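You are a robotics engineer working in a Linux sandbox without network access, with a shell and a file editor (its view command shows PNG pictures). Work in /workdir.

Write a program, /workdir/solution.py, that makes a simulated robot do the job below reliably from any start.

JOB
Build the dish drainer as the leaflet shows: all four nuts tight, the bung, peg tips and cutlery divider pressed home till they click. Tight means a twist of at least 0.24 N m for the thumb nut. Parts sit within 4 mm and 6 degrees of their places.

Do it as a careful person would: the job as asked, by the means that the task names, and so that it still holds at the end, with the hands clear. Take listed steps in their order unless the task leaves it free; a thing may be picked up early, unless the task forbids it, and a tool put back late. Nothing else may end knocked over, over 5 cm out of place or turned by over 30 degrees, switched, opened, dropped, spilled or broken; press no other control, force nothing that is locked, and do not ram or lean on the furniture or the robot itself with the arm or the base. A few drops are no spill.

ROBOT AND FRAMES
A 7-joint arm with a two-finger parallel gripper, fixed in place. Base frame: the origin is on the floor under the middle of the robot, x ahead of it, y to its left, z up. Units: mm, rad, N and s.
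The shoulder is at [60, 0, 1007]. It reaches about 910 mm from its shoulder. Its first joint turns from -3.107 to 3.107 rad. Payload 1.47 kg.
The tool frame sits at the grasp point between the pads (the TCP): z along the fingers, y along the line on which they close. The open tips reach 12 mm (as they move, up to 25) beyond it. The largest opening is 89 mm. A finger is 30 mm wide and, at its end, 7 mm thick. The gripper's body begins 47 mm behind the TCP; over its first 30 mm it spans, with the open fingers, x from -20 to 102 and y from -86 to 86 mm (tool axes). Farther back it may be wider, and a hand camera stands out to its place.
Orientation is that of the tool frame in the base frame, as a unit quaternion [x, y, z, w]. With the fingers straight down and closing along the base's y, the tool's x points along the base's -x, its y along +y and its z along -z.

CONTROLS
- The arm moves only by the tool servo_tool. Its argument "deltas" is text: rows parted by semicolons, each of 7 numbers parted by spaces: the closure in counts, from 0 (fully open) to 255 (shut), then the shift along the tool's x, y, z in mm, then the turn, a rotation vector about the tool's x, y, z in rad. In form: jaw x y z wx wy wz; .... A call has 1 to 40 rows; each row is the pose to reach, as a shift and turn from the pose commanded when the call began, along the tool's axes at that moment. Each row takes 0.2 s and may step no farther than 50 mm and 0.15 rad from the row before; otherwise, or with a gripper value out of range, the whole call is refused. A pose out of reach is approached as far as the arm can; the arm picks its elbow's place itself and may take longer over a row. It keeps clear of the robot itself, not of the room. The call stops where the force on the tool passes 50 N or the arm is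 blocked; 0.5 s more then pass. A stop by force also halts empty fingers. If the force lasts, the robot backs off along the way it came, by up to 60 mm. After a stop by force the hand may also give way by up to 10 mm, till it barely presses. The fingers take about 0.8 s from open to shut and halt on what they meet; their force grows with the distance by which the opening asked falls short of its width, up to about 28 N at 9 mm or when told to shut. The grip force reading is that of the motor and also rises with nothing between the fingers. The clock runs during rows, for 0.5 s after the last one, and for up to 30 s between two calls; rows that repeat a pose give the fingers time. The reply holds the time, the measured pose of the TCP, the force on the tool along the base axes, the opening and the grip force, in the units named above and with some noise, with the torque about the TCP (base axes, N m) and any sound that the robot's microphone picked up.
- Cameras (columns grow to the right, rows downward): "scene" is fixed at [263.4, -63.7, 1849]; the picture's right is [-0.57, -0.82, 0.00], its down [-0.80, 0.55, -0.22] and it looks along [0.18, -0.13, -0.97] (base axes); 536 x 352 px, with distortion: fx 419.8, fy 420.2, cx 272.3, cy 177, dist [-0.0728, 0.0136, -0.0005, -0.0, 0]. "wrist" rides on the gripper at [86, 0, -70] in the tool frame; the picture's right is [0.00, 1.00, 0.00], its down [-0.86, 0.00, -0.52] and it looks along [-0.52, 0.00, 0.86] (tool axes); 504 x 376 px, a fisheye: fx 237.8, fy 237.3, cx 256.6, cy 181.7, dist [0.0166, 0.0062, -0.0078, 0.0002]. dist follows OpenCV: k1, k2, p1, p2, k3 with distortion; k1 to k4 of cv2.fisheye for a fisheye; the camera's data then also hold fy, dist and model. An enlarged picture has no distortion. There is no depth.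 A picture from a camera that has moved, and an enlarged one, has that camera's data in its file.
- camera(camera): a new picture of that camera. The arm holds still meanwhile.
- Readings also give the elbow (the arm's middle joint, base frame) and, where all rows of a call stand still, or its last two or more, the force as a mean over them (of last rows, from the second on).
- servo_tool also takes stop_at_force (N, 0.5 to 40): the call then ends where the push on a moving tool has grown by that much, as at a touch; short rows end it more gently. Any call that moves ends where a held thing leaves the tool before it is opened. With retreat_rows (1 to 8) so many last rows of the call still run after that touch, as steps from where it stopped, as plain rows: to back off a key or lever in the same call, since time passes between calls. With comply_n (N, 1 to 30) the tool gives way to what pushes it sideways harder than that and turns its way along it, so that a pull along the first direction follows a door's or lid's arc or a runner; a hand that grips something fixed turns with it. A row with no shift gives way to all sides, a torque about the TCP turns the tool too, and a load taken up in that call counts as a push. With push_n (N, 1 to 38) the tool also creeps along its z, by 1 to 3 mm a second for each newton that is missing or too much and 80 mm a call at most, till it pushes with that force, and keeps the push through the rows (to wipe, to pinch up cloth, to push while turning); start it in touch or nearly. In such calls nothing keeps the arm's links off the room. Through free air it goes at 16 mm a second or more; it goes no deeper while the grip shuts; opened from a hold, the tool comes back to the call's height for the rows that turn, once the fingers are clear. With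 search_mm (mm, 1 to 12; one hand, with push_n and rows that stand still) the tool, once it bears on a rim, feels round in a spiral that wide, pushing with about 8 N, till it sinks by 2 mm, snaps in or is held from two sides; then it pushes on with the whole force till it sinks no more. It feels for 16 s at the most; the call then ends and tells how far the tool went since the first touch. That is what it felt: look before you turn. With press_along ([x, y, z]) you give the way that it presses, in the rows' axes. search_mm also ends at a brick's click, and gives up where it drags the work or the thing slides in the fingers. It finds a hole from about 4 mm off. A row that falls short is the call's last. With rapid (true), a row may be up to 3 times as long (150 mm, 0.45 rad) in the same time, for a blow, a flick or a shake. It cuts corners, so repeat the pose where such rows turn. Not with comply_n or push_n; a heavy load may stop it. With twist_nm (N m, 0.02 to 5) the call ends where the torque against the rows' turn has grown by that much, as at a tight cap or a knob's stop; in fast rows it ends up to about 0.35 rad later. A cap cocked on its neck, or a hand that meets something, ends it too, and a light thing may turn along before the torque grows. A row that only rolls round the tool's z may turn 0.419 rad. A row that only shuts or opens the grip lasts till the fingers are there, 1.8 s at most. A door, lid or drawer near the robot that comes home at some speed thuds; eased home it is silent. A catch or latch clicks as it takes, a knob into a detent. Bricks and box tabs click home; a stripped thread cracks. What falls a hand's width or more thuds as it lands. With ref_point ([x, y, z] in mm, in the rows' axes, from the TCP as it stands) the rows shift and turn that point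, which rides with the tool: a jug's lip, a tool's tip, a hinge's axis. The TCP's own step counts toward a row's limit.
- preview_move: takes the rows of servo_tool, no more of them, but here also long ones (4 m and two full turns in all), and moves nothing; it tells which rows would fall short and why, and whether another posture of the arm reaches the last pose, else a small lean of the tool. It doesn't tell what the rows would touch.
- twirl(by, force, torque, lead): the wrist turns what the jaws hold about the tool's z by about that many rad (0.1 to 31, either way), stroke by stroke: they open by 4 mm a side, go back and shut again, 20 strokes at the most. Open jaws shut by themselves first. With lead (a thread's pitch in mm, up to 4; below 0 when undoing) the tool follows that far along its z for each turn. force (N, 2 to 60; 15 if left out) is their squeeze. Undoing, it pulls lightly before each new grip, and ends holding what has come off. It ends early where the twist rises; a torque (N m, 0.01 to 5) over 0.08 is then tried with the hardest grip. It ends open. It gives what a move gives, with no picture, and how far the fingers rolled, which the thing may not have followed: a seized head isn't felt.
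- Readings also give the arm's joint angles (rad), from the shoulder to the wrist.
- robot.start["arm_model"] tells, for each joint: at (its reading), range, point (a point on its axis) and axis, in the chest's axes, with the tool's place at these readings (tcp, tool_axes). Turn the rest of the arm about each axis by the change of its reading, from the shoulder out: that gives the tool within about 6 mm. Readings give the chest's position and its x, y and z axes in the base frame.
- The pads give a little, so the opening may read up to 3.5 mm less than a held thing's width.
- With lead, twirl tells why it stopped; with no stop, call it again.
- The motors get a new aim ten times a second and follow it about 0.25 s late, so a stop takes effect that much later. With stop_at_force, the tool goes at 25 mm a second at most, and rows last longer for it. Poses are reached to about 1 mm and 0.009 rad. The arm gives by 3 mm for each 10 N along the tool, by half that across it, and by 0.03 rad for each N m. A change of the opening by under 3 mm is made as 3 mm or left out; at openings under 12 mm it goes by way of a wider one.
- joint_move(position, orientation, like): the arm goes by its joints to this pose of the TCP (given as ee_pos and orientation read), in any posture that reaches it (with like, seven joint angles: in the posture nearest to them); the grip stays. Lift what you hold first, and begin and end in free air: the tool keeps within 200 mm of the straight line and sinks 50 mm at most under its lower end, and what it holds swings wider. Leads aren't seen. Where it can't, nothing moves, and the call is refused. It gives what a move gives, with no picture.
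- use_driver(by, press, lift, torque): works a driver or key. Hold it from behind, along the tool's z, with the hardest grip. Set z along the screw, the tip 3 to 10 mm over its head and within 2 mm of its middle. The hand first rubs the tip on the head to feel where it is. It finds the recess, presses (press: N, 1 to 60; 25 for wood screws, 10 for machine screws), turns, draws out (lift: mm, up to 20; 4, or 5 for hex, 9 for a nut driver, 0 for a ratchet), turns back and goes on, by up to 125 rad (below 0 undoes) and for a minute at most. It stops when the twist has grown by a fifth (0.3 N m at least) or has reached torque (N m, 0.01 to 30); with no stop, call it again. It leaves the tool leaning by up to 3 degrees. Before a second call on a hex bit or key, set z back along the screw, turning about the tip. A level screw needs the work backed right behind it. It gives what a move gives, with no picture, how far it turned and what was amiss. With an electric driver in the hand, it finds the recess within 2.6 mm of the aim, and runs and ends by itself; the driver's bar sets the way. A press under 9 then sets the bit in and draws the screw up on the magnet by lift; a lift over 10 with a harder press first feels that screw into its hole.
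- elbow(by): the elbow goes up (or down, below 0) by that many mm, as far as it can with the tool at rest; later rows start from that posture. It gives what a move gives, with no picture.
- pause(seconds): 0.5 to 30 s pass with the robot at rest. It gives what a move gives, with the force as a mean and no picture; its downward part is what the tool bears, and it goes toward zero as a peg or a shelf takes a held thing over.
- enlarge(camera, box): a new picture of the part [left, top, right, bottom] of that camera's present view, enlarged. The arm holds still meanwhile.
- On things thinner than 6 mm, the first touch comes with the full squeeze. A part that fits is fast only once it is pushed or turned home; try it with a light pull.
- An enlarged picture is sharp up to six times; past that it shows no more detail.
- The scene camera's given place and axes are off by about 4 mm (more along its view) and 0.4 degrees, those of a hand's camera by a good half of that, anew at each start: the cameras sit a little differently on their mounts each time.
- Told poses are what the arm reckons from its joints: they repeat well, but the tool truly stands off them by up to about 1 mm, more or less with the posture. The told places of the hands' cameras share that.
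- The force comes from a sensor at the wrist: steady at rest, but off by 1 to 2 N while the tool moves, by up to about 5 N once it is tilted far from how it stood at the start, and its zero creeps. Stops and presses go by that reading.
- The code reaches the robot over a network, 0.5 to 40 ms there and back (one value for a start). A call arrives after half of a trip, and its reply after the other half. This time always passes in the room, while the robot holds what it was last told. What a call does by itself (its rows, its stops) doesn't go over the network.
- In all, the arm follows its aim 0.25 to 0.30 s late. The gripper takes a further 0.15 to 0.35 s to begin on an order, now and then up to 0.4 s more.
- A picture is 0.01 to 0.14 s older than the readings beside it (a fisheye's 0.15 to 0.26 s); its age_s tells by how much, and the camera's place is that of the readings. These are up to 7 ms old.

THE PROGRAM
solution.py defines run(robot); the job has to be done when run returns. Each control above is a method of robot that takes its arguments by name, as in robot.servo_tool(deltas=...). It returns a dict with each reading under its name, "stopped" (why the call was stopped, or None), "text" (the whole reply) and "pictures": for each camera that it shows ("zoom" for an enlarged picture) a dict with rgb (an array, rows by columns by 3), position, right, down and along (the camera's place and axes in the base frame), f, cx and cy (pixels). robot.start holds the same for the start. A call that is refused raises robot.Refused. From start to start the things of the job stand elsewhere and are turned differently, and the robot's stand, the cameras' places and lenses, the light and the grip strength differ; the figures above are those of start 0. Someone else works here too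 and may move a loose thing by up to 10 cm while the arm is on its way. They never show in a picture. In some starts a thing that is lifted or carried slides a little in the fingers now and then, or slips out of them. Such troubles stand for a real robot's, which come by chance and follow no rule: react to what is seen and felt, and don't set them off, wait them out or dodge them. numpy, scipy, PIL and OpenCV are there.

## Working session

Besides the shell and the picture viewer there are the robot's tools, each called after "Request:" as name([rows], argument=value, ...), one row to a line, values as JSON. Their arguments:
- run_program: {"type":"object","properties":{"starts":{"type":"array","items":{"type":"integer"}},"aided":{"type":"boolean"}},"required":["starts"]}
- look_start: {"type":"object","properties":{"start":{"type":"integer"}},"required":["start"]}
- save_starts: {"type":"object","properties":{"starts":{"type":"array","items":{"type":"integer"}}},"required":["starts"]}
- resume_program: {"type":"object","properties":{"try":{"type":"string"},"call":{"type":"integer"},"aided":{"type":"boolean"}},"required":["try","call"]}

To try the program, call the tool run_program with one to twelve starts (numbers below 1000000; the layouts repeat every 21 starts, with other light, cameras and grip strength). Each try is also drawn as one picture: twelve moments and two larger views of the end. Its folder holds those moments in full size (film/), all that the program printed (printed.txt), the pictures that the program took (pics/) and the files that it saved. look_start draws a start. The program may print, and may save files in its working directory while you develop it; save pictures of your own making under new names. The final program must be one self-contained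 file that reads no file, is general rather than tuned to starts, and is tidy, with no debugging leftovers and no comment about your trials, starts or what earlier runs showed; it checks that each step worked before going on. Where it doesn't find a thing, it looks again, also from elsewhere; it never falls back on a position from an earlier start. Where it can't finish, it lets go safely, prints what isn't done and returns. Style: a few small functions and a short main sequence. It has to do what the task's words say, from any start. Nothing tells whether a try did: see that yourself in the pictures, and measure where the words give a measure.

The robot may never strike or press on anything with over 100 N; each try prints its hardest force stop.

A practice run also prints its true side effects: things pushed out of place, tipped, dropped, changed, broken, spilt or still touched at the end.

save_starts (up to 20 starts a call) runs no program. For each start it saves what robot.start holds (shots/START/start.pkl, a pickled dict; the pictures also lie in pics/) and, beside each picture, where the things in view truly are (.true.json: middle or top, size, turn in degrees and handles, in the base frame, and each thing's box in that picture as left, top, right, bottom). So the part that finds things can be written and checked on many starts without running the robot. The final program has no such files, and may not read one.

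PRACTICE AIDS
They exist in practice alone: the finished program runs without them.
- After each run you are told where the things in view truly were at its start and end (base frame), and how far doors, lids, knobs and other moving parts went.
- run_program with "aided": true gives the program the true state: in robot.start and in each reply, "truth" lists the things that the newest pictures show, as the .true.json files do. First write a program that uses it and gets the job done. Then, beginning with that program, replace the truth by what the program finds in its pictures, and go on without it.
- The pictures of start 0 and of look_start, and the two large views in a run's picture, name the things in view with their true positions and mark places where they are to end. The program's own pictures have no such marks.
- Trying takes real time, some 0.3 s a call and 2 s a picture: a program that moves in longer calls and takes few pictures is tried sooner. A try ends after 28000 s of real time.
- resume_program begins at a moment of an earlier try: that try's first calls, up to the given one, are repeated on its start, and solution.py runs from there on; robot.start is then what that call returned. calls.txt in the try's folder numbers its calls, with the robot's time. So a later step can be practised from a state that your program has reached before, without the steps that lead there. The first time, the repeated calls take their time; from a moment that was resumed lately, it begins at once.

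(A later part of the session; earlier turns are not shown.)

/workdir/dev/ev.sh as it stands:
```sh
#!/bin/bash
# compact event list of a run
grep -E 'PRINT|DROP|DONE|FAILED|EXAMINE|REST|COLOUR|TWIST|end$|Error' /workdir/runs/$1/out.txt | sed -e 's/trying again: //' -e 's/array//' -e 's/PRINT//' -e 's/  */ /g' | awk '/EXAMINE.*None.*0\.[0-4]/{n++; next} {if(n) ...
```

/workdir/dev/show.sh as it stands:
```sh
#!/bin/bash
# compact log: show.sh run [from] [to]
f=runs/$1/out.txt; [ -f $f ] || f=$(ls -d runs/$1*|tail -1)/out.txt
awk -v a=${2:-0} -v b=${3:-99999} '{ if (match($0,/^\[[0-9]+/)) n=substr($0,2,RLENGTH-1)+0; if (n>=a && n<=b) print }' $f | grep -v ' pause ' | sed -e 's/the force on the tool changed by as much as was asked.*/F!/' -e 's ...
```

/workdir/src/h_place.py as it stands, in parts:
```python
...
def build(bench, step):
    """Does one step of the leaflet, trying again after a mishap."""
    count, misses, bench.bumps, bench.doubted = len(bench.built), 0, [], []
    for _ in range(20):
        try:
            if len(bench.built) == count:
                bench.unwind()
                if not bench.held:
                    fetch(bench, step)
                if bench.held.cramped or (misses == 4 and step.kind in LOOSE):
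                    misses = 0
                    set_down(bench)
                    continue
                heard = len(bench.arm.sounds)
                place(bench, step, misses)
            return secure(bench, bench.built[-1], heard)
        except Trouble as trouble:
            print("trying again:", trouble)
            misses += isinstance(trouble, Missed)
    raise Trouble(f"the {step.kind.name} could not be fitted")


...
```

Request:
run_program(starts=[1,2,3,6,8,10,11,16])

```text
start 1: the program ran to its end; ended at 2696 s after 1793 calls; force stops 1, the hardest at 50 N; side effects: none; picture: runs/031_start1/film.png
truly, at the start (base frame, mm): dish drainer base middle [427.0, 306.0, 761.0], turned -52.0 degrees; bamboo rail middle [324.0, 508.0, 749.0], turned 40.0 degrees; bamboo rail middle [270.0, 563.0, 749.0], turned 36.0 degrees; plate hoop middle [600.0, 112.0, 795.0], turned -50.0 degrees; plate hoop middle [623.0, 85.0, 795.0], turned -50.0 degrees; plate hoop middle [647.0, 58.0, 795.0], turned -50.0 degrees; plate hoop middle [667.0, 34.0, 795.0], turned -50.0 degrees; plate hoop middle [693.0, 3.0, 795.0], turned -50.0 degrees; glass peg middle [683.0, 170.0, 801.0], turned -50.0 degrees; glass peg middle [721.0, 124.0, 801.0], turned -50.0 degrees; glass peg middle [760.0, 78.0, 801.0], turned -50.0 degrees; cutlery cup middle [256.0, 672.0, 790.0], turned 19.0 degrees; drain bung middle [432.0, 63.0, 753.0], turned 75.0 degrees; thumb nut middle [169.0, 429.0, 748.0], turned -139.0 degrees; thumb nut middle [78.0, 457.0, 748.0], turned 83.0 degrees; thumb nut middle [516.0, -22.0, 748.0], turned 11.0 degrees
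truly, at the end (base frame, mm): dish drainer base middle [428.0, 307.0, 761.0], turned -52.0 degrees; bamboo rail middle [367.0, 259.0, 762.0], turned -52.0 degrees; bamboo rail middle [438.0, 314.0, 762.0], turned -52.0 degrees; plate hoop middle [401.0, 290.0, 804.0], turned -52.0 degrees; plate hoop middle [381.0, 316.0, 804.0], turned -52.0 degrees; plate hoop middle [425.0, 259.0, 804.0], turned -52.0 degrees; plate hoop middle [449.0, 227.0, 804.0], turned -52.0 degrees; plate hoop middle [361.0, 341.0, 804.0], turned -52.0 degrees; glass peg middle [415.0, 446.0, 810.0], turned 23.0 degrees; glass peg middle [459.0, 389.0, 810.0], turned 53.0 degrees; glass peg middle [503.0, 332.0, 810.0], turned -22.0 degrees; cutlery cup middle [552.0, 268.0, 803.0], turned -164.0 degrees; drain bung middle [413.0, 272.0, 767.0], turned -69.0 degrees; thumb nut middle [169.0, 429.0, 748.0], turned -139.0 degrees; thumb nut middle [511.0, 219.0, 783.0], turned -12.0 degrees; thumb nut middle [364.0, 409.0, 783.0], turned 79.0 degrees
trying again: the bung slipped out of the fingers
trying again: the bung is not as it was
trying again: the bung does not go in as it is held
trying again: the bung is not as it was
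trying again: the bung does not go in as it is held
trying again: the rail slipped out of the fingers
trying again: the rail slipped out of the fingers
trying again: the rail did not go in
trying again: the nut slipped out of the fingers
trying again: the nut slipped out of the fingers
trying again: the nut is not as it was
trying again: the nut slipped out of the fingers
trying again: the nut does not go in as it is held
trying again: the nut is not as it was
trying again: the fingers met something on their way to the hoop
trying again: the tip slipped out of the fingers
trying again: the arm did not get to its goal
trying again: the tip is not as it was
trying again: the fingers met something on their way to the tip
trying again: the tip is not as it was
trying again: the tip slipped out of the fingers
trying again: the tip is not as it was
trying again: the arm did not get to its goal
trying again: the cup slipped out of the fingers
trying again: the divider slipped out of the fingers
trying again: the divider did not go in
trying again: the divider does not go home
trying again: the divider does not go home
trying again: the divider does not go home
trying again: the divider does not go home
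trying again: the divider does not go home
trying again: the divider does not go home
trying again: the divider does not go home
trying again: the divider does not go home
trying again: the divider does not go home
trying again: the divider does not go home
trying again: the divider does not go home
trying again: the divider does not go home

start 2: the program ran to its end; ended at 1824 s after 1115 calls; force stops 0; side effects: none; picture: runs/031_start2/film.png
truly, at the start (base frame, mm): dish drainer base middle [530.0, -153.0, 761.0], turned -86.0 degrees; bamboo rail middle [523.0, 65.0, 749.0], turned 179.0 degrees; bamboo rail middle [529.0, 131.0, 749.0], turned 3.0 degrees; plate hoop middle [482.0, -430.0, 795.0], turned -84.0 degrees; plate hoop middle [486.0, -466.0, 795.0], turned -84.0 degrees; plate hoop middle [490.0, -502.0, 795.0], turned -84.0 degrees; plate hoop middle [493.0, -533.0, 795.0], turned -84.0 degrees; plate hoop middle [497.0, -574.0, 795.0], turned -84.0 degrees; glass peg middle [583.0, -430.0, 801.0], turned -84.0 degrees; glass peg middle [589.0, -489.0, 801.0], turned -84.0 degrees; glass peg middle [595.0, -549.0, 801.0], turned -84.0 degrees; cutlery cup middle [505.0, 305.0, 790.0], turned -157.0 degrees; drain bung middle [373.0, -148.0, 753.0], turned -84.0 degrees; thumb nut middle [314.0, 155.0, 748.0], turned -136.0 degrees; thumb nut middle [365.0, -434.0, 748.0], turned -35.0 degrees; thumb nut middle [359.0, -265.0, 748.0], turned 164.0 degrees
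truly, at the end (base frame, mm): dish drainer base middle [530.0, -153.0, 761.0], turned -86.0 degrees; bamboo rail middle [542.0, -152.0, 762.0], turned 94.0 degrees; bamboo rail middle [523.0, 24.0, 749.0], turned 0.0 degrees; plate hoop middle [494.0, -115.0, 804.0], turned -87.0 degrees; plate hoop middle [493.0, -84.0, 804.0], turned -86.0 degrees; plate hoop middle [498.0, -155.0, 804.0], turned -86.0 degrees; plate hoop middle [500.0, -190.0, 804.0], turned -87.0 degrees; plate hoop middle [502.0, -226.0, 804.0], turned 94.0 degrees; glass peg middle [597.0, -30.0, 810.0], turned -25.0 degrees; glass peg middle [601.0, -102.0, 810.0], turned -86.0 degrees; glass peg middle [606.0, -174.0, 810.0], turned -101.0 degrees; cutlery cup middle [612.0, -254.0, 803.0], turned 94.0 degrees; thumb nut middle [550.0, -272.0, 783.0], turned 169.0 degrees; thumb nut middle [534.0, -33.0, 783.0], turned 135.0 degrees; thumb nut middle [444.0, -39.0, 783.0], turned 178.0 degrees; thumb nut middle [411.0, -296.0, 748.0], turned -172.0 degrees
trying again: the bung slipped out of the fingers
trying again: the rail slipped out of the fingers
trying again: the rail is not as it was
trying again: the rail is not as it was
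trying again: the rail did not go in
trying again: the rail did not go in
trying again: the rail did not go in
trying again: the rail did not go in
trying again: the rail is not as it was
trying again: the fingers met something on their way to the rail
trying again: the rail is out of reach or hemmed in
trying again: the rail is out of reach or hemmed in
trying again: the rail is out of reach or hemmed in
trying again: the rail is out of reach or hemmed in
trying again: the rail is out of reach or hemmed in
trying again: the rail is out of reach or hemmed in
trying again: the rail is out of reach or hemmed in
trying again: the rail is out of reach or hemmed in
trying again: the rail is out of reach or hemmed in
trying again: the rail is out of reach or hemmed in
trying again: the rail is out of reach or hemmed in
trying again: the rail is out of reach or hemmed in
trying again: the nut is not as it was
trying again: the nut slipped out of the fingers
trying again: the nut slipped out of the fingers
trying again: the fingers met something on their way to the nut
trying again: the nut is not as it was
trying again: the nut slipped out of the fingers
trying again: the tip slipped out of the fingers
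trying again: the tip is not as it was
trying again: the arm did not get to its goal
trying again: the tip slipped out of the fingers
trying again: the cup slipped out of the fingers
trying again: the divider slipped out of the fingers

start 3: the program ran to its end; ended at 2595 s after 1395 calls; force stops 0; side effects: none; picture: runs/031_start3/film.png
truly, at the start (base frame, mm): dish drainer base middle [506.0, 443.0, 761.0], turned -48.0 degrees; bamboo rail middle [330.0, 550.0, 749.0], turned 45.0 degrees; bamboo rail middle [273.0, 573.0, 749.0], turned 43.0 degrees; plate hoop middle [658.0, 183.0, 795.0], turned -37.0 degrees; plate hoop middle [687.0, 161.0, 795.0], turned -37.0 degrees; plate hoop middle [715.0, 139.0, 795.0], turned -37.0 degrees; plate hoop middle [740.0, 120.0, 795.0], turned -37.0 degrees; plate hoop middle [773.0, 96.0, 795.0], turned -37.0 degrees; glass peg middle [726.0, 256.0, 801.0], turned -37.0 degrees; glass peg middle [774.0, 220.0, 801.0], turned -37.0 degrees; glass peg middle [822.0, 184.0, 801.0], turned -37.0 degrees; cutlery cup middle [74.0, 697.0, 790.0], turned 0.0 degrees; drain bung middle [633.0, 38.0, 753.0], turned -166.0 degrees; thumb nut middle [424.0, 267.0, 748.0], turned -132.0 degrees; thumb nut middle [278.0, 382.0, 748.0], turned 55.0 degrees; thumb nut middle [344.0, 386.0, 748.0], turned 173.0 degrees
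truly, at the end (base frame, mm): dish drainer base middle [506.0, 442.0, 761.0], turned -48.0 degrees; bamboo rail middle [515.0, 450.0, 762.0], turned 132.0 degrees; bamboo rail middle [449.0, 390.0, 762.0], turned 132.0 degrees; plate hoop middle [458.0, 447.0, 804.0], turned -47.0 degrees; plate hoop middle [434.0, 473.0, 804.0], turned -47.0 degrees; plate hoop middle [718.0, 139.0, 794.0], turned -37.0 degrees; plate hoop middle [739.0, 122.0, 794.0], turned -37.0 degrees; plate hoop middle [483.0, 420.0, 804.0], turned 133.0 degrees; glass peg middle [726.0, 257.0, 801.0], turned -37.0 degrees; glass peg middle [774.0, 220.0, 801.0], turned -37.0 degrees; glass peg middle [822.0, 184.0, 801.0], turned -37.0 degrees; cutlery cup middle [74.0, 697.0, 790.0], turned 0.0 degrees; drain bung middle [494.0, 407.0, 767.0], turned 135.0 degrees; thumb nut middle [424.0, 267.0, 748.0], turned -132.0 degrees; thumb nut middle [367.0, 478.0, 783.0], turned 68.0 degrees; thumb nut middle [434.0, 539.0, 783.0], turned -173.0 degrees
trying again: the bung slipped out of the fingers
trying again: the bung is not as it was
trying again: the rail slipped out of the fingers
trying again: the rail slipped out of the fingers
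trying again: the rail slipped out of the fingers
trying again: the arm did not get to its goal
trying again: the rail slipped out of the fingers
trying again: the rail is not as it was
trying again: the rail is not as it was
trying again: the nut slipped out of the fingers
trying again: the nut slipped out of the fingers
trying again: the nut is not as it was
trying again: the arm did not get to its goal
trying again: the nut slipped out of the fingers
trying again: the fingers met something on their way to the hoop
trying again: the fingers met something on their way to the hoop
trying again: the hoop is out of reach or hemmed in
trying again: the fingers met something on their way to the hoop
trying again: the hoop is out of reach or hemmed in
trying again: no hoop is to be seen
trying again: no hoop is to be seen
trying again: no hoop is to be seen
trying again: no hoop is to be seen
trying again: no hoop is to be seen
trying again: no hoop is to be seen
trying again: no hoop is to be seen
trying again: no hoop is to be seen
trying again: no hoop is to be seen
trying again: no hoop is to be seen
trying again: no hoop is to be seen
trying again: no hoop is to be seen
trying again: no hoop is to be seen
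trying again: no hoop is to be seen
trying again: no hoop is to be seen
trying again: no hoop is to be seen
trying again: no hoop is to be seen
trying again: no hoop is to be seen
trying again: no hoop is to be seen
trying again: no hoop is to be seen
trying again: no hoop is to be seen
trying again: no hoop is to be seen
trying again: no hoop is to be seen
trying again: no hoop is to be seen

start 6: the program ran to its end; ended at 2225 s after 1360 calls; force stops 0; side effects: none; picture: runs/031_start6/film.png
truly, at the start (base frame, mm): dish drainer base middle [537.0, 259.0, 761.0], turned -44.0 degrees; bamboo rail middle [450.0, 519.0, 749.0], turned -129.0 degrees; bamboo rail middle [313.0, 483.0, 749.0], turned 50.0 degrees; plate hoop middle [681.0, 90.0, 795.0], turned -43.0 degrees; plate hoop middle [707.0, 65.0, 795.0], turned -43.0 degrees; plate hoop middle [733.0, 41.0, 795.0], turned -43.0 degrees; plate hoop middle [756.0, 19.0, 795.0], turned -43.0 degrees; plate hoop middle [786.0, -9.0, 795.0], turned -43.0 degrees; glass peg middle [757.0, 156.0, 801.0], turned -43.0 degrees; glass peg middle [800.0, 115.0, 801.0], turned -43.0 degrees; glass peg middle [844.0, 74.0, 801.0], turned -43.0 degrees; cutlery cup middle [158.0, 619.0, 790.0], turned 95.0 degrees; drain bung middle [401.0, 130.0, 753.0], turned -14.0 degrees; thumb nut middle [340.0, 355.0, 748.0], turned -57.0 degrees; thumb nut middle [269.0, 223.0, 748.0], turned -62.0 degrees; thumb nut middle [629.0, -38.0, 748.0], turned 162.0 degrees
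truly, at the end (base frame, mm): dish drainer base middle [536.0, 258.0, 761.0], turned -44.0 degrees; bamboo rail middle [450.0, 519.0, 749.0], turned -129.0 degrees; bamboo rail middle [482.0, 202.0, 762.0], turned -44.0 degrees; plate hoop middle [488.0, 259.0, 804.0], turned -44.0 degrees; plate hoop middle [461.0, 285.0, 804.0], turned -44.0 degrees; plate hoop middle [510.0, 237.0, 804.0], turned -43.0 degrees; plate hoop middle [537.0, 212.0, 804.0], turned 137.0 degrees; plate hoop middle [565.0, 184.0, 804.0], turned 136.0 degrees; glass peg middle [504.0, 394.0, 810.0], turned 0.0 degrees; glass peg middle [556.0, 344.0, 810.0], turned 1.0 degrees; glass peg middle [607.0, 293.0, 810.0], turned 16.0 degrees; cutlery cup middle [663.0, 238.0, 803.0], turned 113.0 degrees; drain bung middle [526.0, 222.0, 767.0], turned -7.0 degrees; thumb nut middle [396.0, 286.0, 783.0], turned -120.0 degrees; thumb nut middle [631.0, 183.0, 783.0], turned -90.0 degrees; thumb nut middle [629.0, -38.0, 748.0], turned 162.0 degrees
trying again: the bung slipped out of the fingers
trying again: the rail slipped out of the fingers
trying again: the rail is not as it was
trying again: the rail is not as it was
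trying again: the rail is not as it was
trying again: the rail is not as it was
trying again: the rail is not as it was
trying again: the rail is not as it was
trying again: the rail is not as it was
trying again: the rail is not as it was
trying again: the rail is not as it was
trying again: the rail is not as it was
trying again: the rail is not as it was
trying again: the rail is not as it was
trying again: the rail is not as it was
trying again: the rail is not as it was
trying again: the rail is not as it was
trying again: the rail is not as it was
trying again: the rail is not as it was
trying again: the rail slipped out of the fingers
trying again: the rail is not as it was
trying again: the rail is not as it was
trying again: the rail is not as it was
trying again: the nut slipped out of the fingers
trying again: the nut slipped out of the fingers
trying again: the nut slipped out of the fingers
trying again: the seat of the hoop does not show clearly
trying again: the tip slipped out of the fingers
trying again: the tip is not as it was
trying again: the tip slipped out of the fingers
trying again: the tip slipped out of the fingers
trying again: the cup slipped out of the fingers
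trying again: the cup does not go in as it is held
trying again: the divider slipped out of the fingers

start 8: the program ran to its end; ended at 1014 s after 579 calls; force stops 1, the hardest at 67 N; side effects: none; picture: runs/031_start8/film.png
truly, at the start (base frame, mm): dish drainer base middle [459.0, -183.0, 761.0], turned -89.0 degrees; bamboo rail middle [422.0, 5.0, 749.0], turned 0.0 degrees; bamboo rail middle [531.0, 55.0, 749.0], turned -175.0 degrees; plate hoop middle [416.0, -448.0, 795.0], turned -92.0 degrees; plate hoop middle [414.0, -484.0, 795.0], turned -92.0 degrees; plate hoop middle [413.0, -520.0, 795.0], turned -92.0 degrees; plate hoop middle [411.0, -551.0, 795.0], turned -92.0 degrees; plate hoop middle [410.0, -592.0, 795.0], turned -92.0 degrees; glass peg middle [515.0, -462.0, 801.0], turned -92.0 degrees; glass peg middle [513.0, -522.0, 801.0], turned -92.0 degrees; glass peg middle [510.0, -582.0, 801.0], turned -92.0 degrees; cutlery cup middle [473.0, 187.0, 790.0], turned 100.0 degrees; drain bung middle [239.0, -481.0, 753.0], turned -88.0 degrees; thumb nut middle [259.0, -314.0, 748.0], turned -94.0 degrees; thumb nut middle [294.0, 73.0, 748.0], turned 115.0 degrees; thumb nut middle [237.0, -234.0, 748.0], turned 104.0 degrees
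truly, at the end (base frame, mm): dish drainer base middle [446.0, -197.0, 761.0], turned -92.0 degrees; bamboo rail middle [466.0, -135.0, 772.0], turned -43.0 degrees; bamboo rail middle [366.0, -195.0, 783.0], turned -91.0 degrees; plate hoop middle [416.0, -448.0, 795.0], turned -92.0 degrees; plate hoop middle [414.0, -484.0, 795.0], turned -92.0 degrees; plate hoop middle [413.0, -520.0, 795.0], turned -92.0 degrees; plate hoop middle [411.0, -551.0, 795.0], turned -92.0 degrees; plate hoop middle [410.0, -592.0, 795.0], turned -92.0 degrees; glass peg middle [515.0, -462.0, 801.0], turned -92.0 degrees; glass peg middle [513.0, -522.0, 801.0], turned -92.0 degrees; glass peg middle [510.0, -582.0, 801.0], turned -92.0 degrees; cutlery cup middle [473.0, 187.0, 790.0], turned 100.0 degrees; drain bung middle [412.0, -214.0, 767.0], turned 157.0 degrees; thumb nut middle [259.0, -314.0, 748.0], turned -94.0 degrees; thumb nut middle [237.0, -234.0, 748.0], turned 104.0 degrees; thumb nut middle [299.0, -468.0, 748.0], turned -64.0 degrees
trying again: the bung slipped out of the fingers
trying again: the bung is not as it was
trying again: the bung does not go in as it is held
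trying again: the rail slipped out of the fingers
trying again: the fingers missed the rail
trying again: the fingers missed the rail
trying again: the fingers missed the rail
trying again: the fingers missed the rail
trying again: the rail is out of reach or hemmed in
trying again: the arm did not get to its goal
trying again: the fingers missed the rail
trying again: the fingers missed the rail
trying again: the fingers missed the rail
trying again: the fingers missed the rail
trying again: the rail is out of reach or hemmed in
trying again: the fingers missed the rail
trying again: the fingers missed the rail
trying again: the rail is not as it was
trying again: the fingers met something on their way to the rail
trying again: the rail is not as it was
trying again: the fingers met something on their way to the rail
trying again: the arm did not get to its goal
trying again: the rail slipped out of the fingers
trying again: the rail did not go in
trying again: the rail did not go in
trying again: the rail did not go in
trying again: the rail did not go in
trying again: the rail did not go in
trying again: the rail did not go in
trying again: the rail did not go in

start 10: the program ran to its end; ended at 2484 s after 1455 calls; force stops 0; side effects: none; picture: runs/031_start10/film.png
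truly, at the start (base frame, mm): dish drainer base middle [463.0, -190.0, 761.0], turned -87.0 degrees; bamboo rail middle [481.0, 3.0, 749.0], turned -1.0 degrees; bamboo rail middle [477.0, 107.0, 749.0], turned -6.0 degrees; plate hoop middle [393.0, -461.0, 795.0], turned -87.0 degrees; plate hoop middle [394.0, -497.0, 795.0], turned -87.0 degrees; plate hoop middle [396.0, -533.0, 795.0], turned -87.0 degrees; plate hoop middle [398.0, -564.0, 795.0], turned -87.0 degrees; plate hoop middle [400.0, -605.0, 795.0], turned -87.0 degrees; glass peg middle [493.0, -466.0, 801.0], turned -87.0 degrees; glass peg middle [496.0, -526.0, 801.0], turned -87.0 degrees; glass peg middle [499.0, -585.0, 801.0], turned -87.0 degrees; cutlery cup middle [423.0, 203.0, 790.0], turned -143.0 degrees; drain bung middle [397.0, -665.0, 753.0], turned -26.0 degrees; thumb nut middle [281.0, -165.0, 748.0], turned -163.0 degrees; thumb nut middle [300.0, -386.0, 748.0], turned -49.0 degrees; thumb nut middle [280.0, -60.0, 748.0], turned 33.0 degrees
truly, at the end (base frame, mm): dish drainer base middle [463.0, -190.0, 761.0], turned -87.0 degrees; bamboo rail middle [385.0, -194.0, 762.0], turned 93.0 degrees; bamboo rail middle [475.0, -189.0, 762.0], turned -87.0 degrees; plate hoop middle [429.0, -155.0, 804.0], turned -87.0 degrees; plate hoop middle [427.0, -123.0, 804.0], turned -87.0 degrees; plate hoop middle [431.0, -191.0, 804.0], turned -87.0 degrees; plate hoop middle [435.0, -267.0, 804.0], turned -87.0 degrees; plate hoop middle [432.0, -230.0, 804.0], turned -87.0 degrees; glass peg middle [531.0, -67.0, 810.0], turned -42.0 degrees; glass peg middle [540.0, -211.0, 810.0], turned -79.0 degrees; cutlery cup middle [544.0, -291.0, 803.0], turned 167.0 degrees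; drain bung middle [431.0, -209.0, 767.0], turned 160.0 degrees; thumb nut middle [482.0, -309.0, 783.0], turned -144.0 degrees; thumb nut middle [379.0, -74.0, 783.0], turned 162.0 degrees; thumb nut middle [506.0, 126.0, 753.0], turned 101.0 degrees; peg tip middle [535.0, -140.0, 869.0], turned 66.0 degrees
trying again: the bung slipped out of the fingers
trying again: the bung is not as it was
trying again: the bung does not go in as it is held
trying again: the bung is not as it was
trying again: the bung does not go in as it is held
trying again: the rail slipped out of the fingers
trying again: the rail slipped out of the fingers
trying again: the rail does not go in as it is held
trying again: the nut slipped out of the fingers
trying again: the nut is not as it was
trying again: the nut does not go in as it is held
trying again: the nut is not as it was
trying again: the nut does not go in as it is held
trying again: the nut slipped out of the fingers
trying again: the nut slipped out of the fingers
trying again: the nut is not as it was
trying again: the nut does not go in as it is held
trying again: the nut is not as it was
trying again: the nut does not go in as it is held
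trying again: the nut does not go in as it is held
trying again: the nut does not go in as it is held
trying again: the nut is not as it was
trying again: the tip slipped out of the fingers
trying again: the tip is not as it was
trying again: the tip is not as it was
trying again: the tip slipped out of the fingers
trying again: the tip is not as it was
trying again: the tip slipped out of the fingers
trying again: the tip is not as it was
trying again: the tip does not go in as it is held
trying again: the tip is not as it was
trying again: the arm did not get to its goal
trying again: the seat of the cup does not show clearly
trying again: the cup has moved in the fingers
trying again: the divider slipped out of the fingers

start 11: the program ran to its end; ended at 1760 s after 1031 calls; force stops 0; side effects: dr nut1 on the floor; picture: runs/031_start11/film.png
truly, at the start (base frame, mm): dish drainer base middle [499.0, -117.0, 761.0], turned -90.0 degrees; bamboo rail middle [544.0, 107.0, 749.0], turned -178.0 degrees; bamboo rail middle [311.0, 274.0, 749.0], turned 92.0 degrees; plate hoop middle [451.0, -423.0, 795.0], turned -96.0 degrees; plate hoop middle [447.0, -459.0, 795.0], turned -96.0 degrees; plate hoop middle [444.0, -495.0, 795.0], turned -96.0 degrees; plate hoop middle [441.0, -526.0, 795.0], turned -96.0 degrees; plate hoop middle [437.0, -567.0, 795.0], turned -96.0 degrees; glass peg middle [549.0, -443.0, 801.0], turned -96.0 degrees; glass peg middle [544.0, -502.0, 801.0], turned -96.0 degrees; glass peg middle [538.0, -562.0, 801.0], turned -96.0 degrees; cutlery cup middle [416.0, 211.0, 790.0], turned -5.0 degrees; drain bung middle [329.0, -185.0, 753.0], turned 169.0 degrees; thumb nut middle [303.0, -45.0, 748.0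], turned 43.0 degrees; thumb nut middle [314.0, -367.0, 748.0], turned 133.0 degrees; thumb nut middle [414.0, -313.0, 748.0], turned -122.0 degrees
truly, at the end (base frame, mm): dish drainer base middle [498.0, -116.0, 761.0], turned -90.0 degrees; bamboo rail middle [510.0, -116.0, 762.0], turned 90.0 degrees; bamboo rail middle [420.0, -117.0, 762.0], turned -90.0 degrees; plate hoop middle [465.0, -117.0, 804.0], turned -90.0 degrees; plate hoop middle [466.0, -80.0, 804.0], turned -89.0 degrees; plate hoop middle [466.0, -189.0, 804.0], turned -89.0 degrees; plate hoop middle [466.0, -152.0, 804.0], turned -90.0 degrees; plate hoop middle [465.0, -42.0, 804.0], turned -89.0 degrees; glass peg middle [572.0, 2.0, 810.0], turned -30.0 degrees; glass peg middle [573.0, -142.0, 810.0], turned -105.0 degrees; cutlery cup middle [573.0, -221.0, 803.0], turned -98.0 degrees; drain bung middle [465.0, -135.0, 767.0], turned 105.0 degrees; thumb nut middle [509.0, 4.0, 783.0], turned 121.0 degrees; thumb nut middle [416.0, -311.0, 748.0], turned -121.0 degrees; thumb nut middle [510.0, -236.0, 783.0], turned -24.0 degrees; peg tip middle [573.0, 2.0, 869.0], turned -72.0 degrees
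trying again: the bung slipped out of the fingers
trying again: the bung is not as it was
trying again: the rail slipped out of the fingers
trying again: the rail slipped out of the fingers
trying again: the nut slipped out of the fingers
trying again: the nut slipped out of the fingers
trying again: the nut is not as it was
trying again: the nut slipped out of the fingers
trying again: the nut is not as it was
trying again: the nut does not go in as it is held
trying again: the nut is not as it was
trying again: joint_move was refused: it found no way there; nothing moved
trying again: joint_move was refused: it found no way there; nothing moved
trying again: joint_move was refused: it found no way there; nothing moved
trying again: joint_move was refused: it found no way there; nothing moved
trying again: joint_move was refused: it found no way there; nothing moved
trying again: joint_move was refused: it found no way there; nothing moved
trying again: joint_move was refused: it found no way there; nothing moved
trying again: joint_move was refused: it found no way there; nothing moved
trying again: joint_move was refused: it found no way there; nothing moved
trying again: the tip slipped out of the fingers
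trying again: the tip is not as it was
trying again: the tip slipped out of the fingers
trying again: the tip slipped out of the fingers
trying again: the tip is not as it was
trying again: the tip does not go in as it is held
trying again: the tip is not as it was
trying again: the cup slipped out of the fingers
trying again: the divider slipped out of the fingers

start 16: the program ran to its end; ended at 3873 s after 2006 calls; force stops 0; side effects: none; picture: runs/031_start16/film.png
truly, at the start (base frame, mm): dish drainer base middle [478.0, 366.0, 761.0], turned -45.0 degrees; bamboo rail middle [274.0, 502.0, 749.0], turned 50.0 degrees; bamboo rail middle [137.0, 707.0, 749.0], turned 144.0 degrees; plate hoop middle [597.0, 141.0, 795.0], turned -45.0 degrees; plate hoop middle [623.0, 115.0, 795.0], turned -45.0 degrees; plate hoop middle [648.0, 90.0, 795.0], turned -45.0 degrees; plate hoop middle [670.0, 67.0, 795.0], turned -45.0 degrees; plate hoop middle [699.0, 39.0, 795.0], turned -45.0 degrees; glass peg middle [675.0, 204.0, 801.0], turned -45.0 degrees; glass peg middle [717.0, 162.0, 801.0], turned -45.0 degrees; glass peg middle [759.0, 119.0, 801.0], turned -45.0 degrees; cutlery cup middle [380.0, 739.0, 790.0], turned 114.0 degrees; drain bung middle [575.0, 6.0, 753.0], turned -129.0 degrees; thumb nut middle [355.0, 216.0, 748.0], turned -168.0 degrees; thumb nut middle [233.0, 374.0, 748.0], turned -41.0 degrees; thumb nut middle [470.0, 142.0, 748.0], turned -169.0 degrees
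truly, at the end (base frame, mm): dish drainer base middle [477.0, 366.0, 761.0], turned -45.0 degrees; bamboo rail middle [486.0, 375.0, 762.0], turned -45.0 degrees; bamboo rail middle [422.0, 311.0, 762.0], turned -45.0 degrees; plate hoop middle [455.0, 343.0, 804.0], turned -45.0 degrees; plate hoop middle [429.0, 368.0, 804.0], turned -45.0 degrees; plate hoop middle [505.0, 292.0, 804.0], turned -45.0 degrees; plate hoop middle [478.0, 319.0, 804.0], turned -45.0 degrees; plate hoop middle [404.0, 394.0, 804.0], turned -45.0 degrees; glass peg middle [498.0, 451.0, 810.0], turned 29.0 degrees; glass peg middle [447.0, 502.0, 810.0], turned 15.0 degrees; glass peg middle [549.0, 400.0, 810.0], turned -60.0 degrees; cutlery cup middle [380.0, 739.0, 790.0], turned 114.0 degrees; drain bung middle [512.0, 78.0, 751.0], turned -81.0 degrees; thumb nut middle [401.0, 459.0, 783.0], turned -130.0 degrees; thumb nut middle [208.0, 461.0, 753.0], turned 85.0 degrees; thumb nut middle [571.0, 289.0, 783.0], turned -168.0 degrees
trying again: the bung slipped out of the fingers
trying again: the bung is not as it was
trying again: no bung is to be seen
trying again: no bung is to be seen
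trying again: no bung is to be seen
trying again: no bung is to be seen
trying again: no bung is to be seen
trying again: no bung is to be seen
trying again: no bung is to be seen
trying again: no bung is to be seen
trying again: no bung is to be seen
trying again: no bung is to be seen
trying again: no bung is to be seen
trying again: no bung is to be seen
trying again: the rail slipped out of the fingers
trying again: the rail slipped out of the fingers
trying again: the nut slipped out of the fingers
trying again: the nut slipped out of the fingers
trying again: the nut slipped out of the fingers
trying again: the fingers met something on their way to the nut
trying again: the nut is not as it was
trying again: the tip slipped out of the fingers
trying again: the tip is not as it was
trying again: the tip slipped out of the fingers
trying again: the tip is not as it was
trying again: the tip is not as it was
trying again: the tip is not as it was
trying again: no tip is to be seen
trying again: no tip is to be seen
trying again: no tip is to be seen
trying again: no tip is to be seen
trying again: no tip is to be seen
trying again: no tip is to be seen
trying again: no tip is to be seen
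trying again: no tip is to be seen
trying again: no tip is to be seen
trying again: no tip is to be seen
trying again: no tip is to be seen
trying again: no tip is to be seen
trying again: no tip is to be seen
```

```bash
cd /workdir; for r in 1 2 3 6 8 10 11 16; do echo "$r: $(grep -c ' DROP' runs/031_start$r/out.txt) drops $(grep FAILED runs/031_start$r/out.txt | tr '\n' ' ' | sed 's/could not be fitted//g' | cut -c1-200)"; done; dev/ev.sh 031_start2 | sed -n 3,32p; dev/ev.sh 031_start6 | sed -n 4,22p
```

```text
1: 13 drops [1793 2696] FAILED divider the divider  
2: 11 drops [434 724] FAILED rail the rail  
3: 6 drops [956 1680] FAILED hoop the hoop  [1395 2595] FAILED hoop the hoop  
6: 11 drops [426 699] FAILED rail the rail  
8: 4 drops [334 613] FAILED rail the rail  [578 1012] FAILED rail the rail  
10: 12 drops 
11: 11 drops [470 814] FAILED nut the nut  
16: 8 drops [785 1708] FAILED bung the bung  [2006 3873] FAILED tip the tip  
   (1 None)
[68 126] COLOUR bung 0.93 of 182
[68 126] EXAMINE bung [ 433. -154.] (([ 422.3, -157.9, 757.8]), 'lean 45', True) 19.2s ('0.66', [119, 120])
[98 184] DONE bung
[115 207] DROP rail [533. 60. 775.]
[118 210] the rail slipped out of the fingers
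[131 229] the rail is not as it was
[145 248] the rail is not as it was
[160 264] COLOUR rail 0.58 of 232
[160 264] EXAMINE rail [515. 71.] (([524.3, 63.9, 739.8]), 'lean 0', False) 12.7s ('0.92', [179, 180])
[182 307] the rail did not go in
[192 315] the rail did not go in
[201 323] the rail did not go in
[210 330] the rail did not go in
[212 331] REST 9.1 [626. 226. 740.] lean 0 polar [649.95 -0. 0. -0.15]
[246 386] DONE rail
[253 394] the rail is not as it was
[268 410] COLOUR rail 0.75 of 232
[268 410] EXAMINE rail [557. 26.] (([523.3, 24.4, 739.8]), 'lean 0', False) 12.7s ('0.93', [254, 255])
[277 432] the fingers met something on their way to the rail
[280 436] the rail is out of reach or hemmed in
[294 450] COLOUR rail 0.72 of 232
[294 450] EXAMINE rail [528. 25.] (([523.4, 24. , 739.8]), 'lean 0', False) 13.7s ('0.93', [292, 293])
[294 450] the rail is out of reach or hemmed in
[308 478] COLOUR rail 0.74 of 232
[308 478] EXAMINE rail [559. 25.] (([523.3, 24.3, 739.8]), 'lean 0', False) 13.7s ('0.94', [328, 329])
[308 478] the rail is out of reach or hemmed in
[322 506] COLOUR rail 0.69 of 232
[322 506] EXAMINE rail [537. 26.] (([523.4, 24.2, 739.8]), 'lean 0', False) 13.9s ('0.94', [364, 365])
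[322 506] the rail is out of reach or hemmed in
[138 228] DROP rail [357. 446. 774.]
[141 232] the rail slipped out of the fingers
[154 249] the rail is not as it was
[169 264] COLOUR rail 0.59 of 232
[169 264] EXAMINE rail [439. 506.] (([449.8, 519.6, 739.9]), 'lean 0', False) 12.6s ('0.73', [92, 93])
[175 284] the rail is not as it was
[188 301] the rail is not as it was
[203 317] COLOUR rail 0.61 of 232
[203 317] EXAMINE rail [487. 566.] (([449.8, 519.1, 739.9]), 'lean 0', False) 12.4s ('0.74', [134, 135])
[209 335] the rail is not as it was
[224 351] COLOUR rail 0.62 of 232
[224 351] EXAMINE rail [486. 565.] (([449.9, 519.1, 739.9]), 'lean 0', False) 12.1s ('0.73', [172, 173])
[230 369] the rail is not as it was
[245 384] COLOUR rail 0.60 of 232
[245 384] EXAMINE rail [486. 564.] (([449.8, 519.3, 739.9]), 'lean 0', False) 11.9s ('0.73', [210, 211])
[251 402] the rail is not as it was
[266 417] COLOUR rail 0.58 of 232
[266 417] EXAMINE rail [439. 508.] (([449.6, 519.3, 739.9]), 'lean 0', False) 12.6s ('0.73', [248, 249])
[283 447] COLOUR rail 0.61 of 232
```

```bash
cd /workdir && grep -E "fit sight RAIL|chose rail" runs/031_start2/out.txt | head -24 | cut -c1-170; grep -E "fit sight RAIL|chose rail" runs/031_start6/out.txt | head -14 | cut -c1-170;  grep -E "fit sight RAIL|chose rail|missed the rail" runs/031_start8/out.txt | head -12 | cut -c1-170; cat dev/tile.py
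```

```text
[98 184]    chose rail [524.  65. 740.] polar [468.95   0.15   0.    -0.  ] at [ 0.  0. 28.] 0.4s
[103 190]    chose rail [531. 130. 740.] polar [488.6    0.21   0.    -0.  ] at [ 0.  0. 28.] 0.3s
[107 195]    fit sight RAIL [133] 0.96 at [529.32 131.13 739.8 ] d [-1.61  0.95  0.  ] [-0.   -0.    0.01] 0.2s
[125 216]    chose rail [524.  64. 740.] polar [539.45   0.13  -0.    -0.  ] at [72.  0. 28.] 0.3s
[128 224]    chose rail [557.  23. 740.] polar [526.48   0.5    0.     0.15] at [-33.  -0.  30.] 0.3s
[131 229]    fit sight RAIL [140] 0.34 at [532.74  38.38 739.8 ] d [-24.21  15.07   0.  ] [-0.   -0.    1.24] 0.2s
[138 236]    chose rail [524.  64. 740.] polar [513.74   0.13   0.    -0.55] at [45.  0. 33.] 0.3s
[141 244]    chose rail [524.  64. 740.] polar [513.74   0.13   0.    -0.55] at [45.  0. 33.] 0.3s
[145 248]    fit sight RAIL [144] 0.49 at [559.68  63.66 739.8 ] d [35.31 -0.07 -0.  ] [-0.    0.   -0.01] 0.2s
[160 264]    chose rail [524.  64. 740.] polar [540.12   0.12  -0.     0.  ] at [-72.  -0.  28.] 0.4s
[163 280]    chose rail [524.  64. 740.] polar [503.93   0.13  -0.     0.  ] at [36.  0. 28.] 0.4s
[166 285]    fit sight RAIL [182] 0.61 at [520.31  60.53 739.8 ] d [-3.58 -3.12 -0.  ] [0.  0.  0.9] 0.2s
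[219 349]    chose rail [626. 226. 740.] polar [610.   0.   0.  -0.] at [ 0.  0. 28.] 0.4s
[223 355]    chose rail [627. 227. 740.] polar [610.35   0.     0.     0.  ] at [ 0.  0. 28.] 0.4s
[226 358]    fit sight RAIL [209] 0.95 at [626.96 226.53 739.8 ] d [0.19 0.02 0.  ] [ 0.   -0.    0.02] 0.2s
[246 386]    chose rail [528.  31. 740.] polar [440.     0.63   0.    -0.  ] at [36. -0. 28.] 0.3s
[250 391]    chose rail [528.  31. 740.] polar [440.     0.63   0.    -0.  ] at [36. -0. 28.] 0.3s
[253 394]    fit sight RAIL [219] 0.19 at [554.17   6.57 739.8 ] d [ 25.71 -24.86  -0.  ] [-0.    0.    0.83] 0.2s
[268 410]    chose rail [523.  24. 740.] polar [348.3    0.06  -0.     0.45] at [116.  -0.  33.] 0.2s
[271 425]    chose rail [523.  24. 740.] polar [348.02   0.06   0.     0.45] at [-116.    0.   33.] 0.2s
[275 429]    fit sight RAIL [257] 0.97 at [523.02  23.39 739.8 ] d [-0.04 -0.43 -0.  ] [ 0.   -0.   -0.06] 0.2s
[122 206]    chose rail [450. 518. 740.] polar [648.25   0.02  -0.     0.  ] at [ 0.  0. 28.] 0.3s
[127 213]    chose rail [312. 480. 740.] polar [542.47   0.21   0.    -0.  ] at [ 0.  0. 28.] 0.3s
[130 217]    fit sight RAIL [50] 0.95 at [312.36 482.63 739.9 ] d [ 0.53  2.15 -0.  ] [-0.    0.    0.15] 0.2s
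[148 238]    chose rail [375. 437. 740.] polar [507.92   0.53  -0.     0.  ] at [-36.   0.  28.] 0.3s
[151 245]    chose rail [449. 519. 740.] polar [684.53   0.03  -0.     0.  ] at [36.  0. 28.] 0.3s
[154 249]    fit sight RAIL [57] 0.73 at [471.87 546.97 739.9 ] d [22.43 28.37  0.  ] [-0.   -0.   -0.14] 0.2s
[169 264]    chose rail [450. 520. 740.] polar [685.49   0.03  -0.     0.  ] at [-36.  -0.  28.] 0.3s
[172 280]    chose rail [368. 436. 740.] polar [502.39   0.53   0.    -0.  ] at [-36.   0.  28.] 0.3s
[175 284]    fit sight RAIL [95] 0.35 at [335.85 420.5  739.9 ] d [-32.64 -15.08   0.  ] [-0.   -0.   -0.49] 0.2s
[182 291]    chose rail [471. 546. 740.] polar [683.78   0.03  -0.     0.  ] at [ 0.  0. 28.] 0.2s
[185 298]    chose rail [450. 519. 740.] polar [648.69   0.03  -0.     0.  ] at [ 0.  0. 28.] 0.2s
[188 301]    fit sight RAIL [99] 0.78 at [471.98 546.96 739.9 ] d [22.43 28.26  0.  ] [-0.   -0.    0.03] 0.2s
[203 317]    chose rail [450. 519. 740.] polar [649.15   0.03   0.     0.  ] at [-0. -0. 28.] 0.1s
[206 332]    chose rail [449. 519. 740.] polar [648.58   0.03   0.    -0.  ] at [ 0.  0. 28.] 0.1s
[139 286]    chose rail [528.  52. 740.] polar [471.31   0.02   0.    -0.  ] at [ 0.  0. 28.] 0.3s
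[143 291]    chose rail [530.  54. 740.] polar [473.57   0.03   0.     0.  ] at [ 0.  0. 28.] 0.4s
[146 296]    fit sight RAIL [95] 0.95 at [530.44  54.36 739.7 ] d [-0.01  0.07 -0.  ] [ 0.   -0.    0.01] 0.2s
[172 330]    chose rail [501. -59. 769.] polar [474.26   0.58  -0.    -0.3 ] at [42. 15. 28.] 1.8s
[175 347]    chose rail [501. -59. 769.] polar [474.26   0.58  -0.    -0.3 ] at [42. 15. 28.] 1.6s
[178 351]    fit sight RAIL [136] 0.72 at [500.48 -58.57 768.48] d [-0.45  0.45 -0.03] [-0.35  0.01 -0.01] 0.1s
[182 357] PRINT trying again: the fingers missed the rail
[182 357]    chose rail [500. -59. 768.] polar [446.21  -2.52   0.     0.45] at [ 9. 15. 29.] 1.7s
[186 367]    chose rail [500. -59. 768.] polar [446.21  -2.52   0.     0.45] at [ 9. 15. 29.] 1.6s
[189 371]    fit sight RAIL [138] 0.87 at [499.64 -59.4  768.37] d [-0.84 -0.82 -0.11] [-1.64  0.07  0.09] 0.1s
[193 377] PRINT trying again: the fingers missed the rail
[193 377]    chose rail [500. -59. 768.] polar [445.67  -2.52   0.     0.45] at [ 9. 14. 29.] 1.6s
import sys, cv2, numpy as np
out=sys.argv[1]; cols=int(sys.argv[2]); sc=float(sys.argv[3])
ims=[]
for f in sys.argv[4:]:
    im=cv2.imread(f)
    im=cv2.resize(im,None,fx=sc,fy=sc,interpolation=cv2.INTER_CUBIC if sc>1 else cv2.INTER_AREA)
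    cv2.putText(im,f.split('/')[-1][:-4],(3,14),0,0.45,(0,255,255),1)
    ims.append(im)
H=max(i.shape[0] for i in ims);W=max(i.shape[1] for i in ims)
ims=[np.pad(i,((0,H-i.shape[0]),(0,W-i.shape[1]),(0,0))) for i in ims]
while len(ims)%cols: ims.append(np.zeros_like(ims[0]))
cv2.imwrite(out,np.vstack([np.hstack(ims[i:i+cols]) for i in range(0,len(ims),cols)]))
```

```bash
cd /workdir && python3 dev/tile.py /tmp/a.png 3 0.9 runs/031_start2/fits/{140,144,182}.jpg runs/031_start6/fits/{057,095}.jpg runs/031_start8/fits/138.jpg; W=200 dev/show.sh 031_start8 178 182 | cut -c1-200
```

```text
[178 351]    fit sight RAIL [136] 0.72 at [500.48 -58.57 768.48] d [-0.45  0.45 -0.03] [-0.35  0.01 -0.01] 0.1s
[179 352]    servo 1 163 0.886 -0.0489 4.9 -0.0063 0 0.0028  > 524.7 -92.6 843.5 F -0.2 -0.9 -0.7 T -0.03 w 31.9
[180 355]    servo 9 163 12.6 -0.259 40.7 -0 -0 -0 {'stop_at_force': 8} > 524.5 -92.5 800.7 F 0.0 -0.6 -0.7 T -0.02 w 31.9
[181 356]    servo 1 255 0 0 0 0 0 0  > 524.7 -92.1 800.7 F 0.5 0.4 -0.7 T -0.02 w 30.0
[182 357]    servo 1 163 0 0 0 0 0 0  > 524.7 -92.1 800.7 F 0.1 -0.5 -0.9 T -0.02 w 31.9
[182 357] PRINT trying again: the fingers missed the rail
[182 357]    chose rail [500. -59. 768.] polar [446.21  -2.52   0.     0.45] at [ 9. 15. 29.] 1.7s
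```

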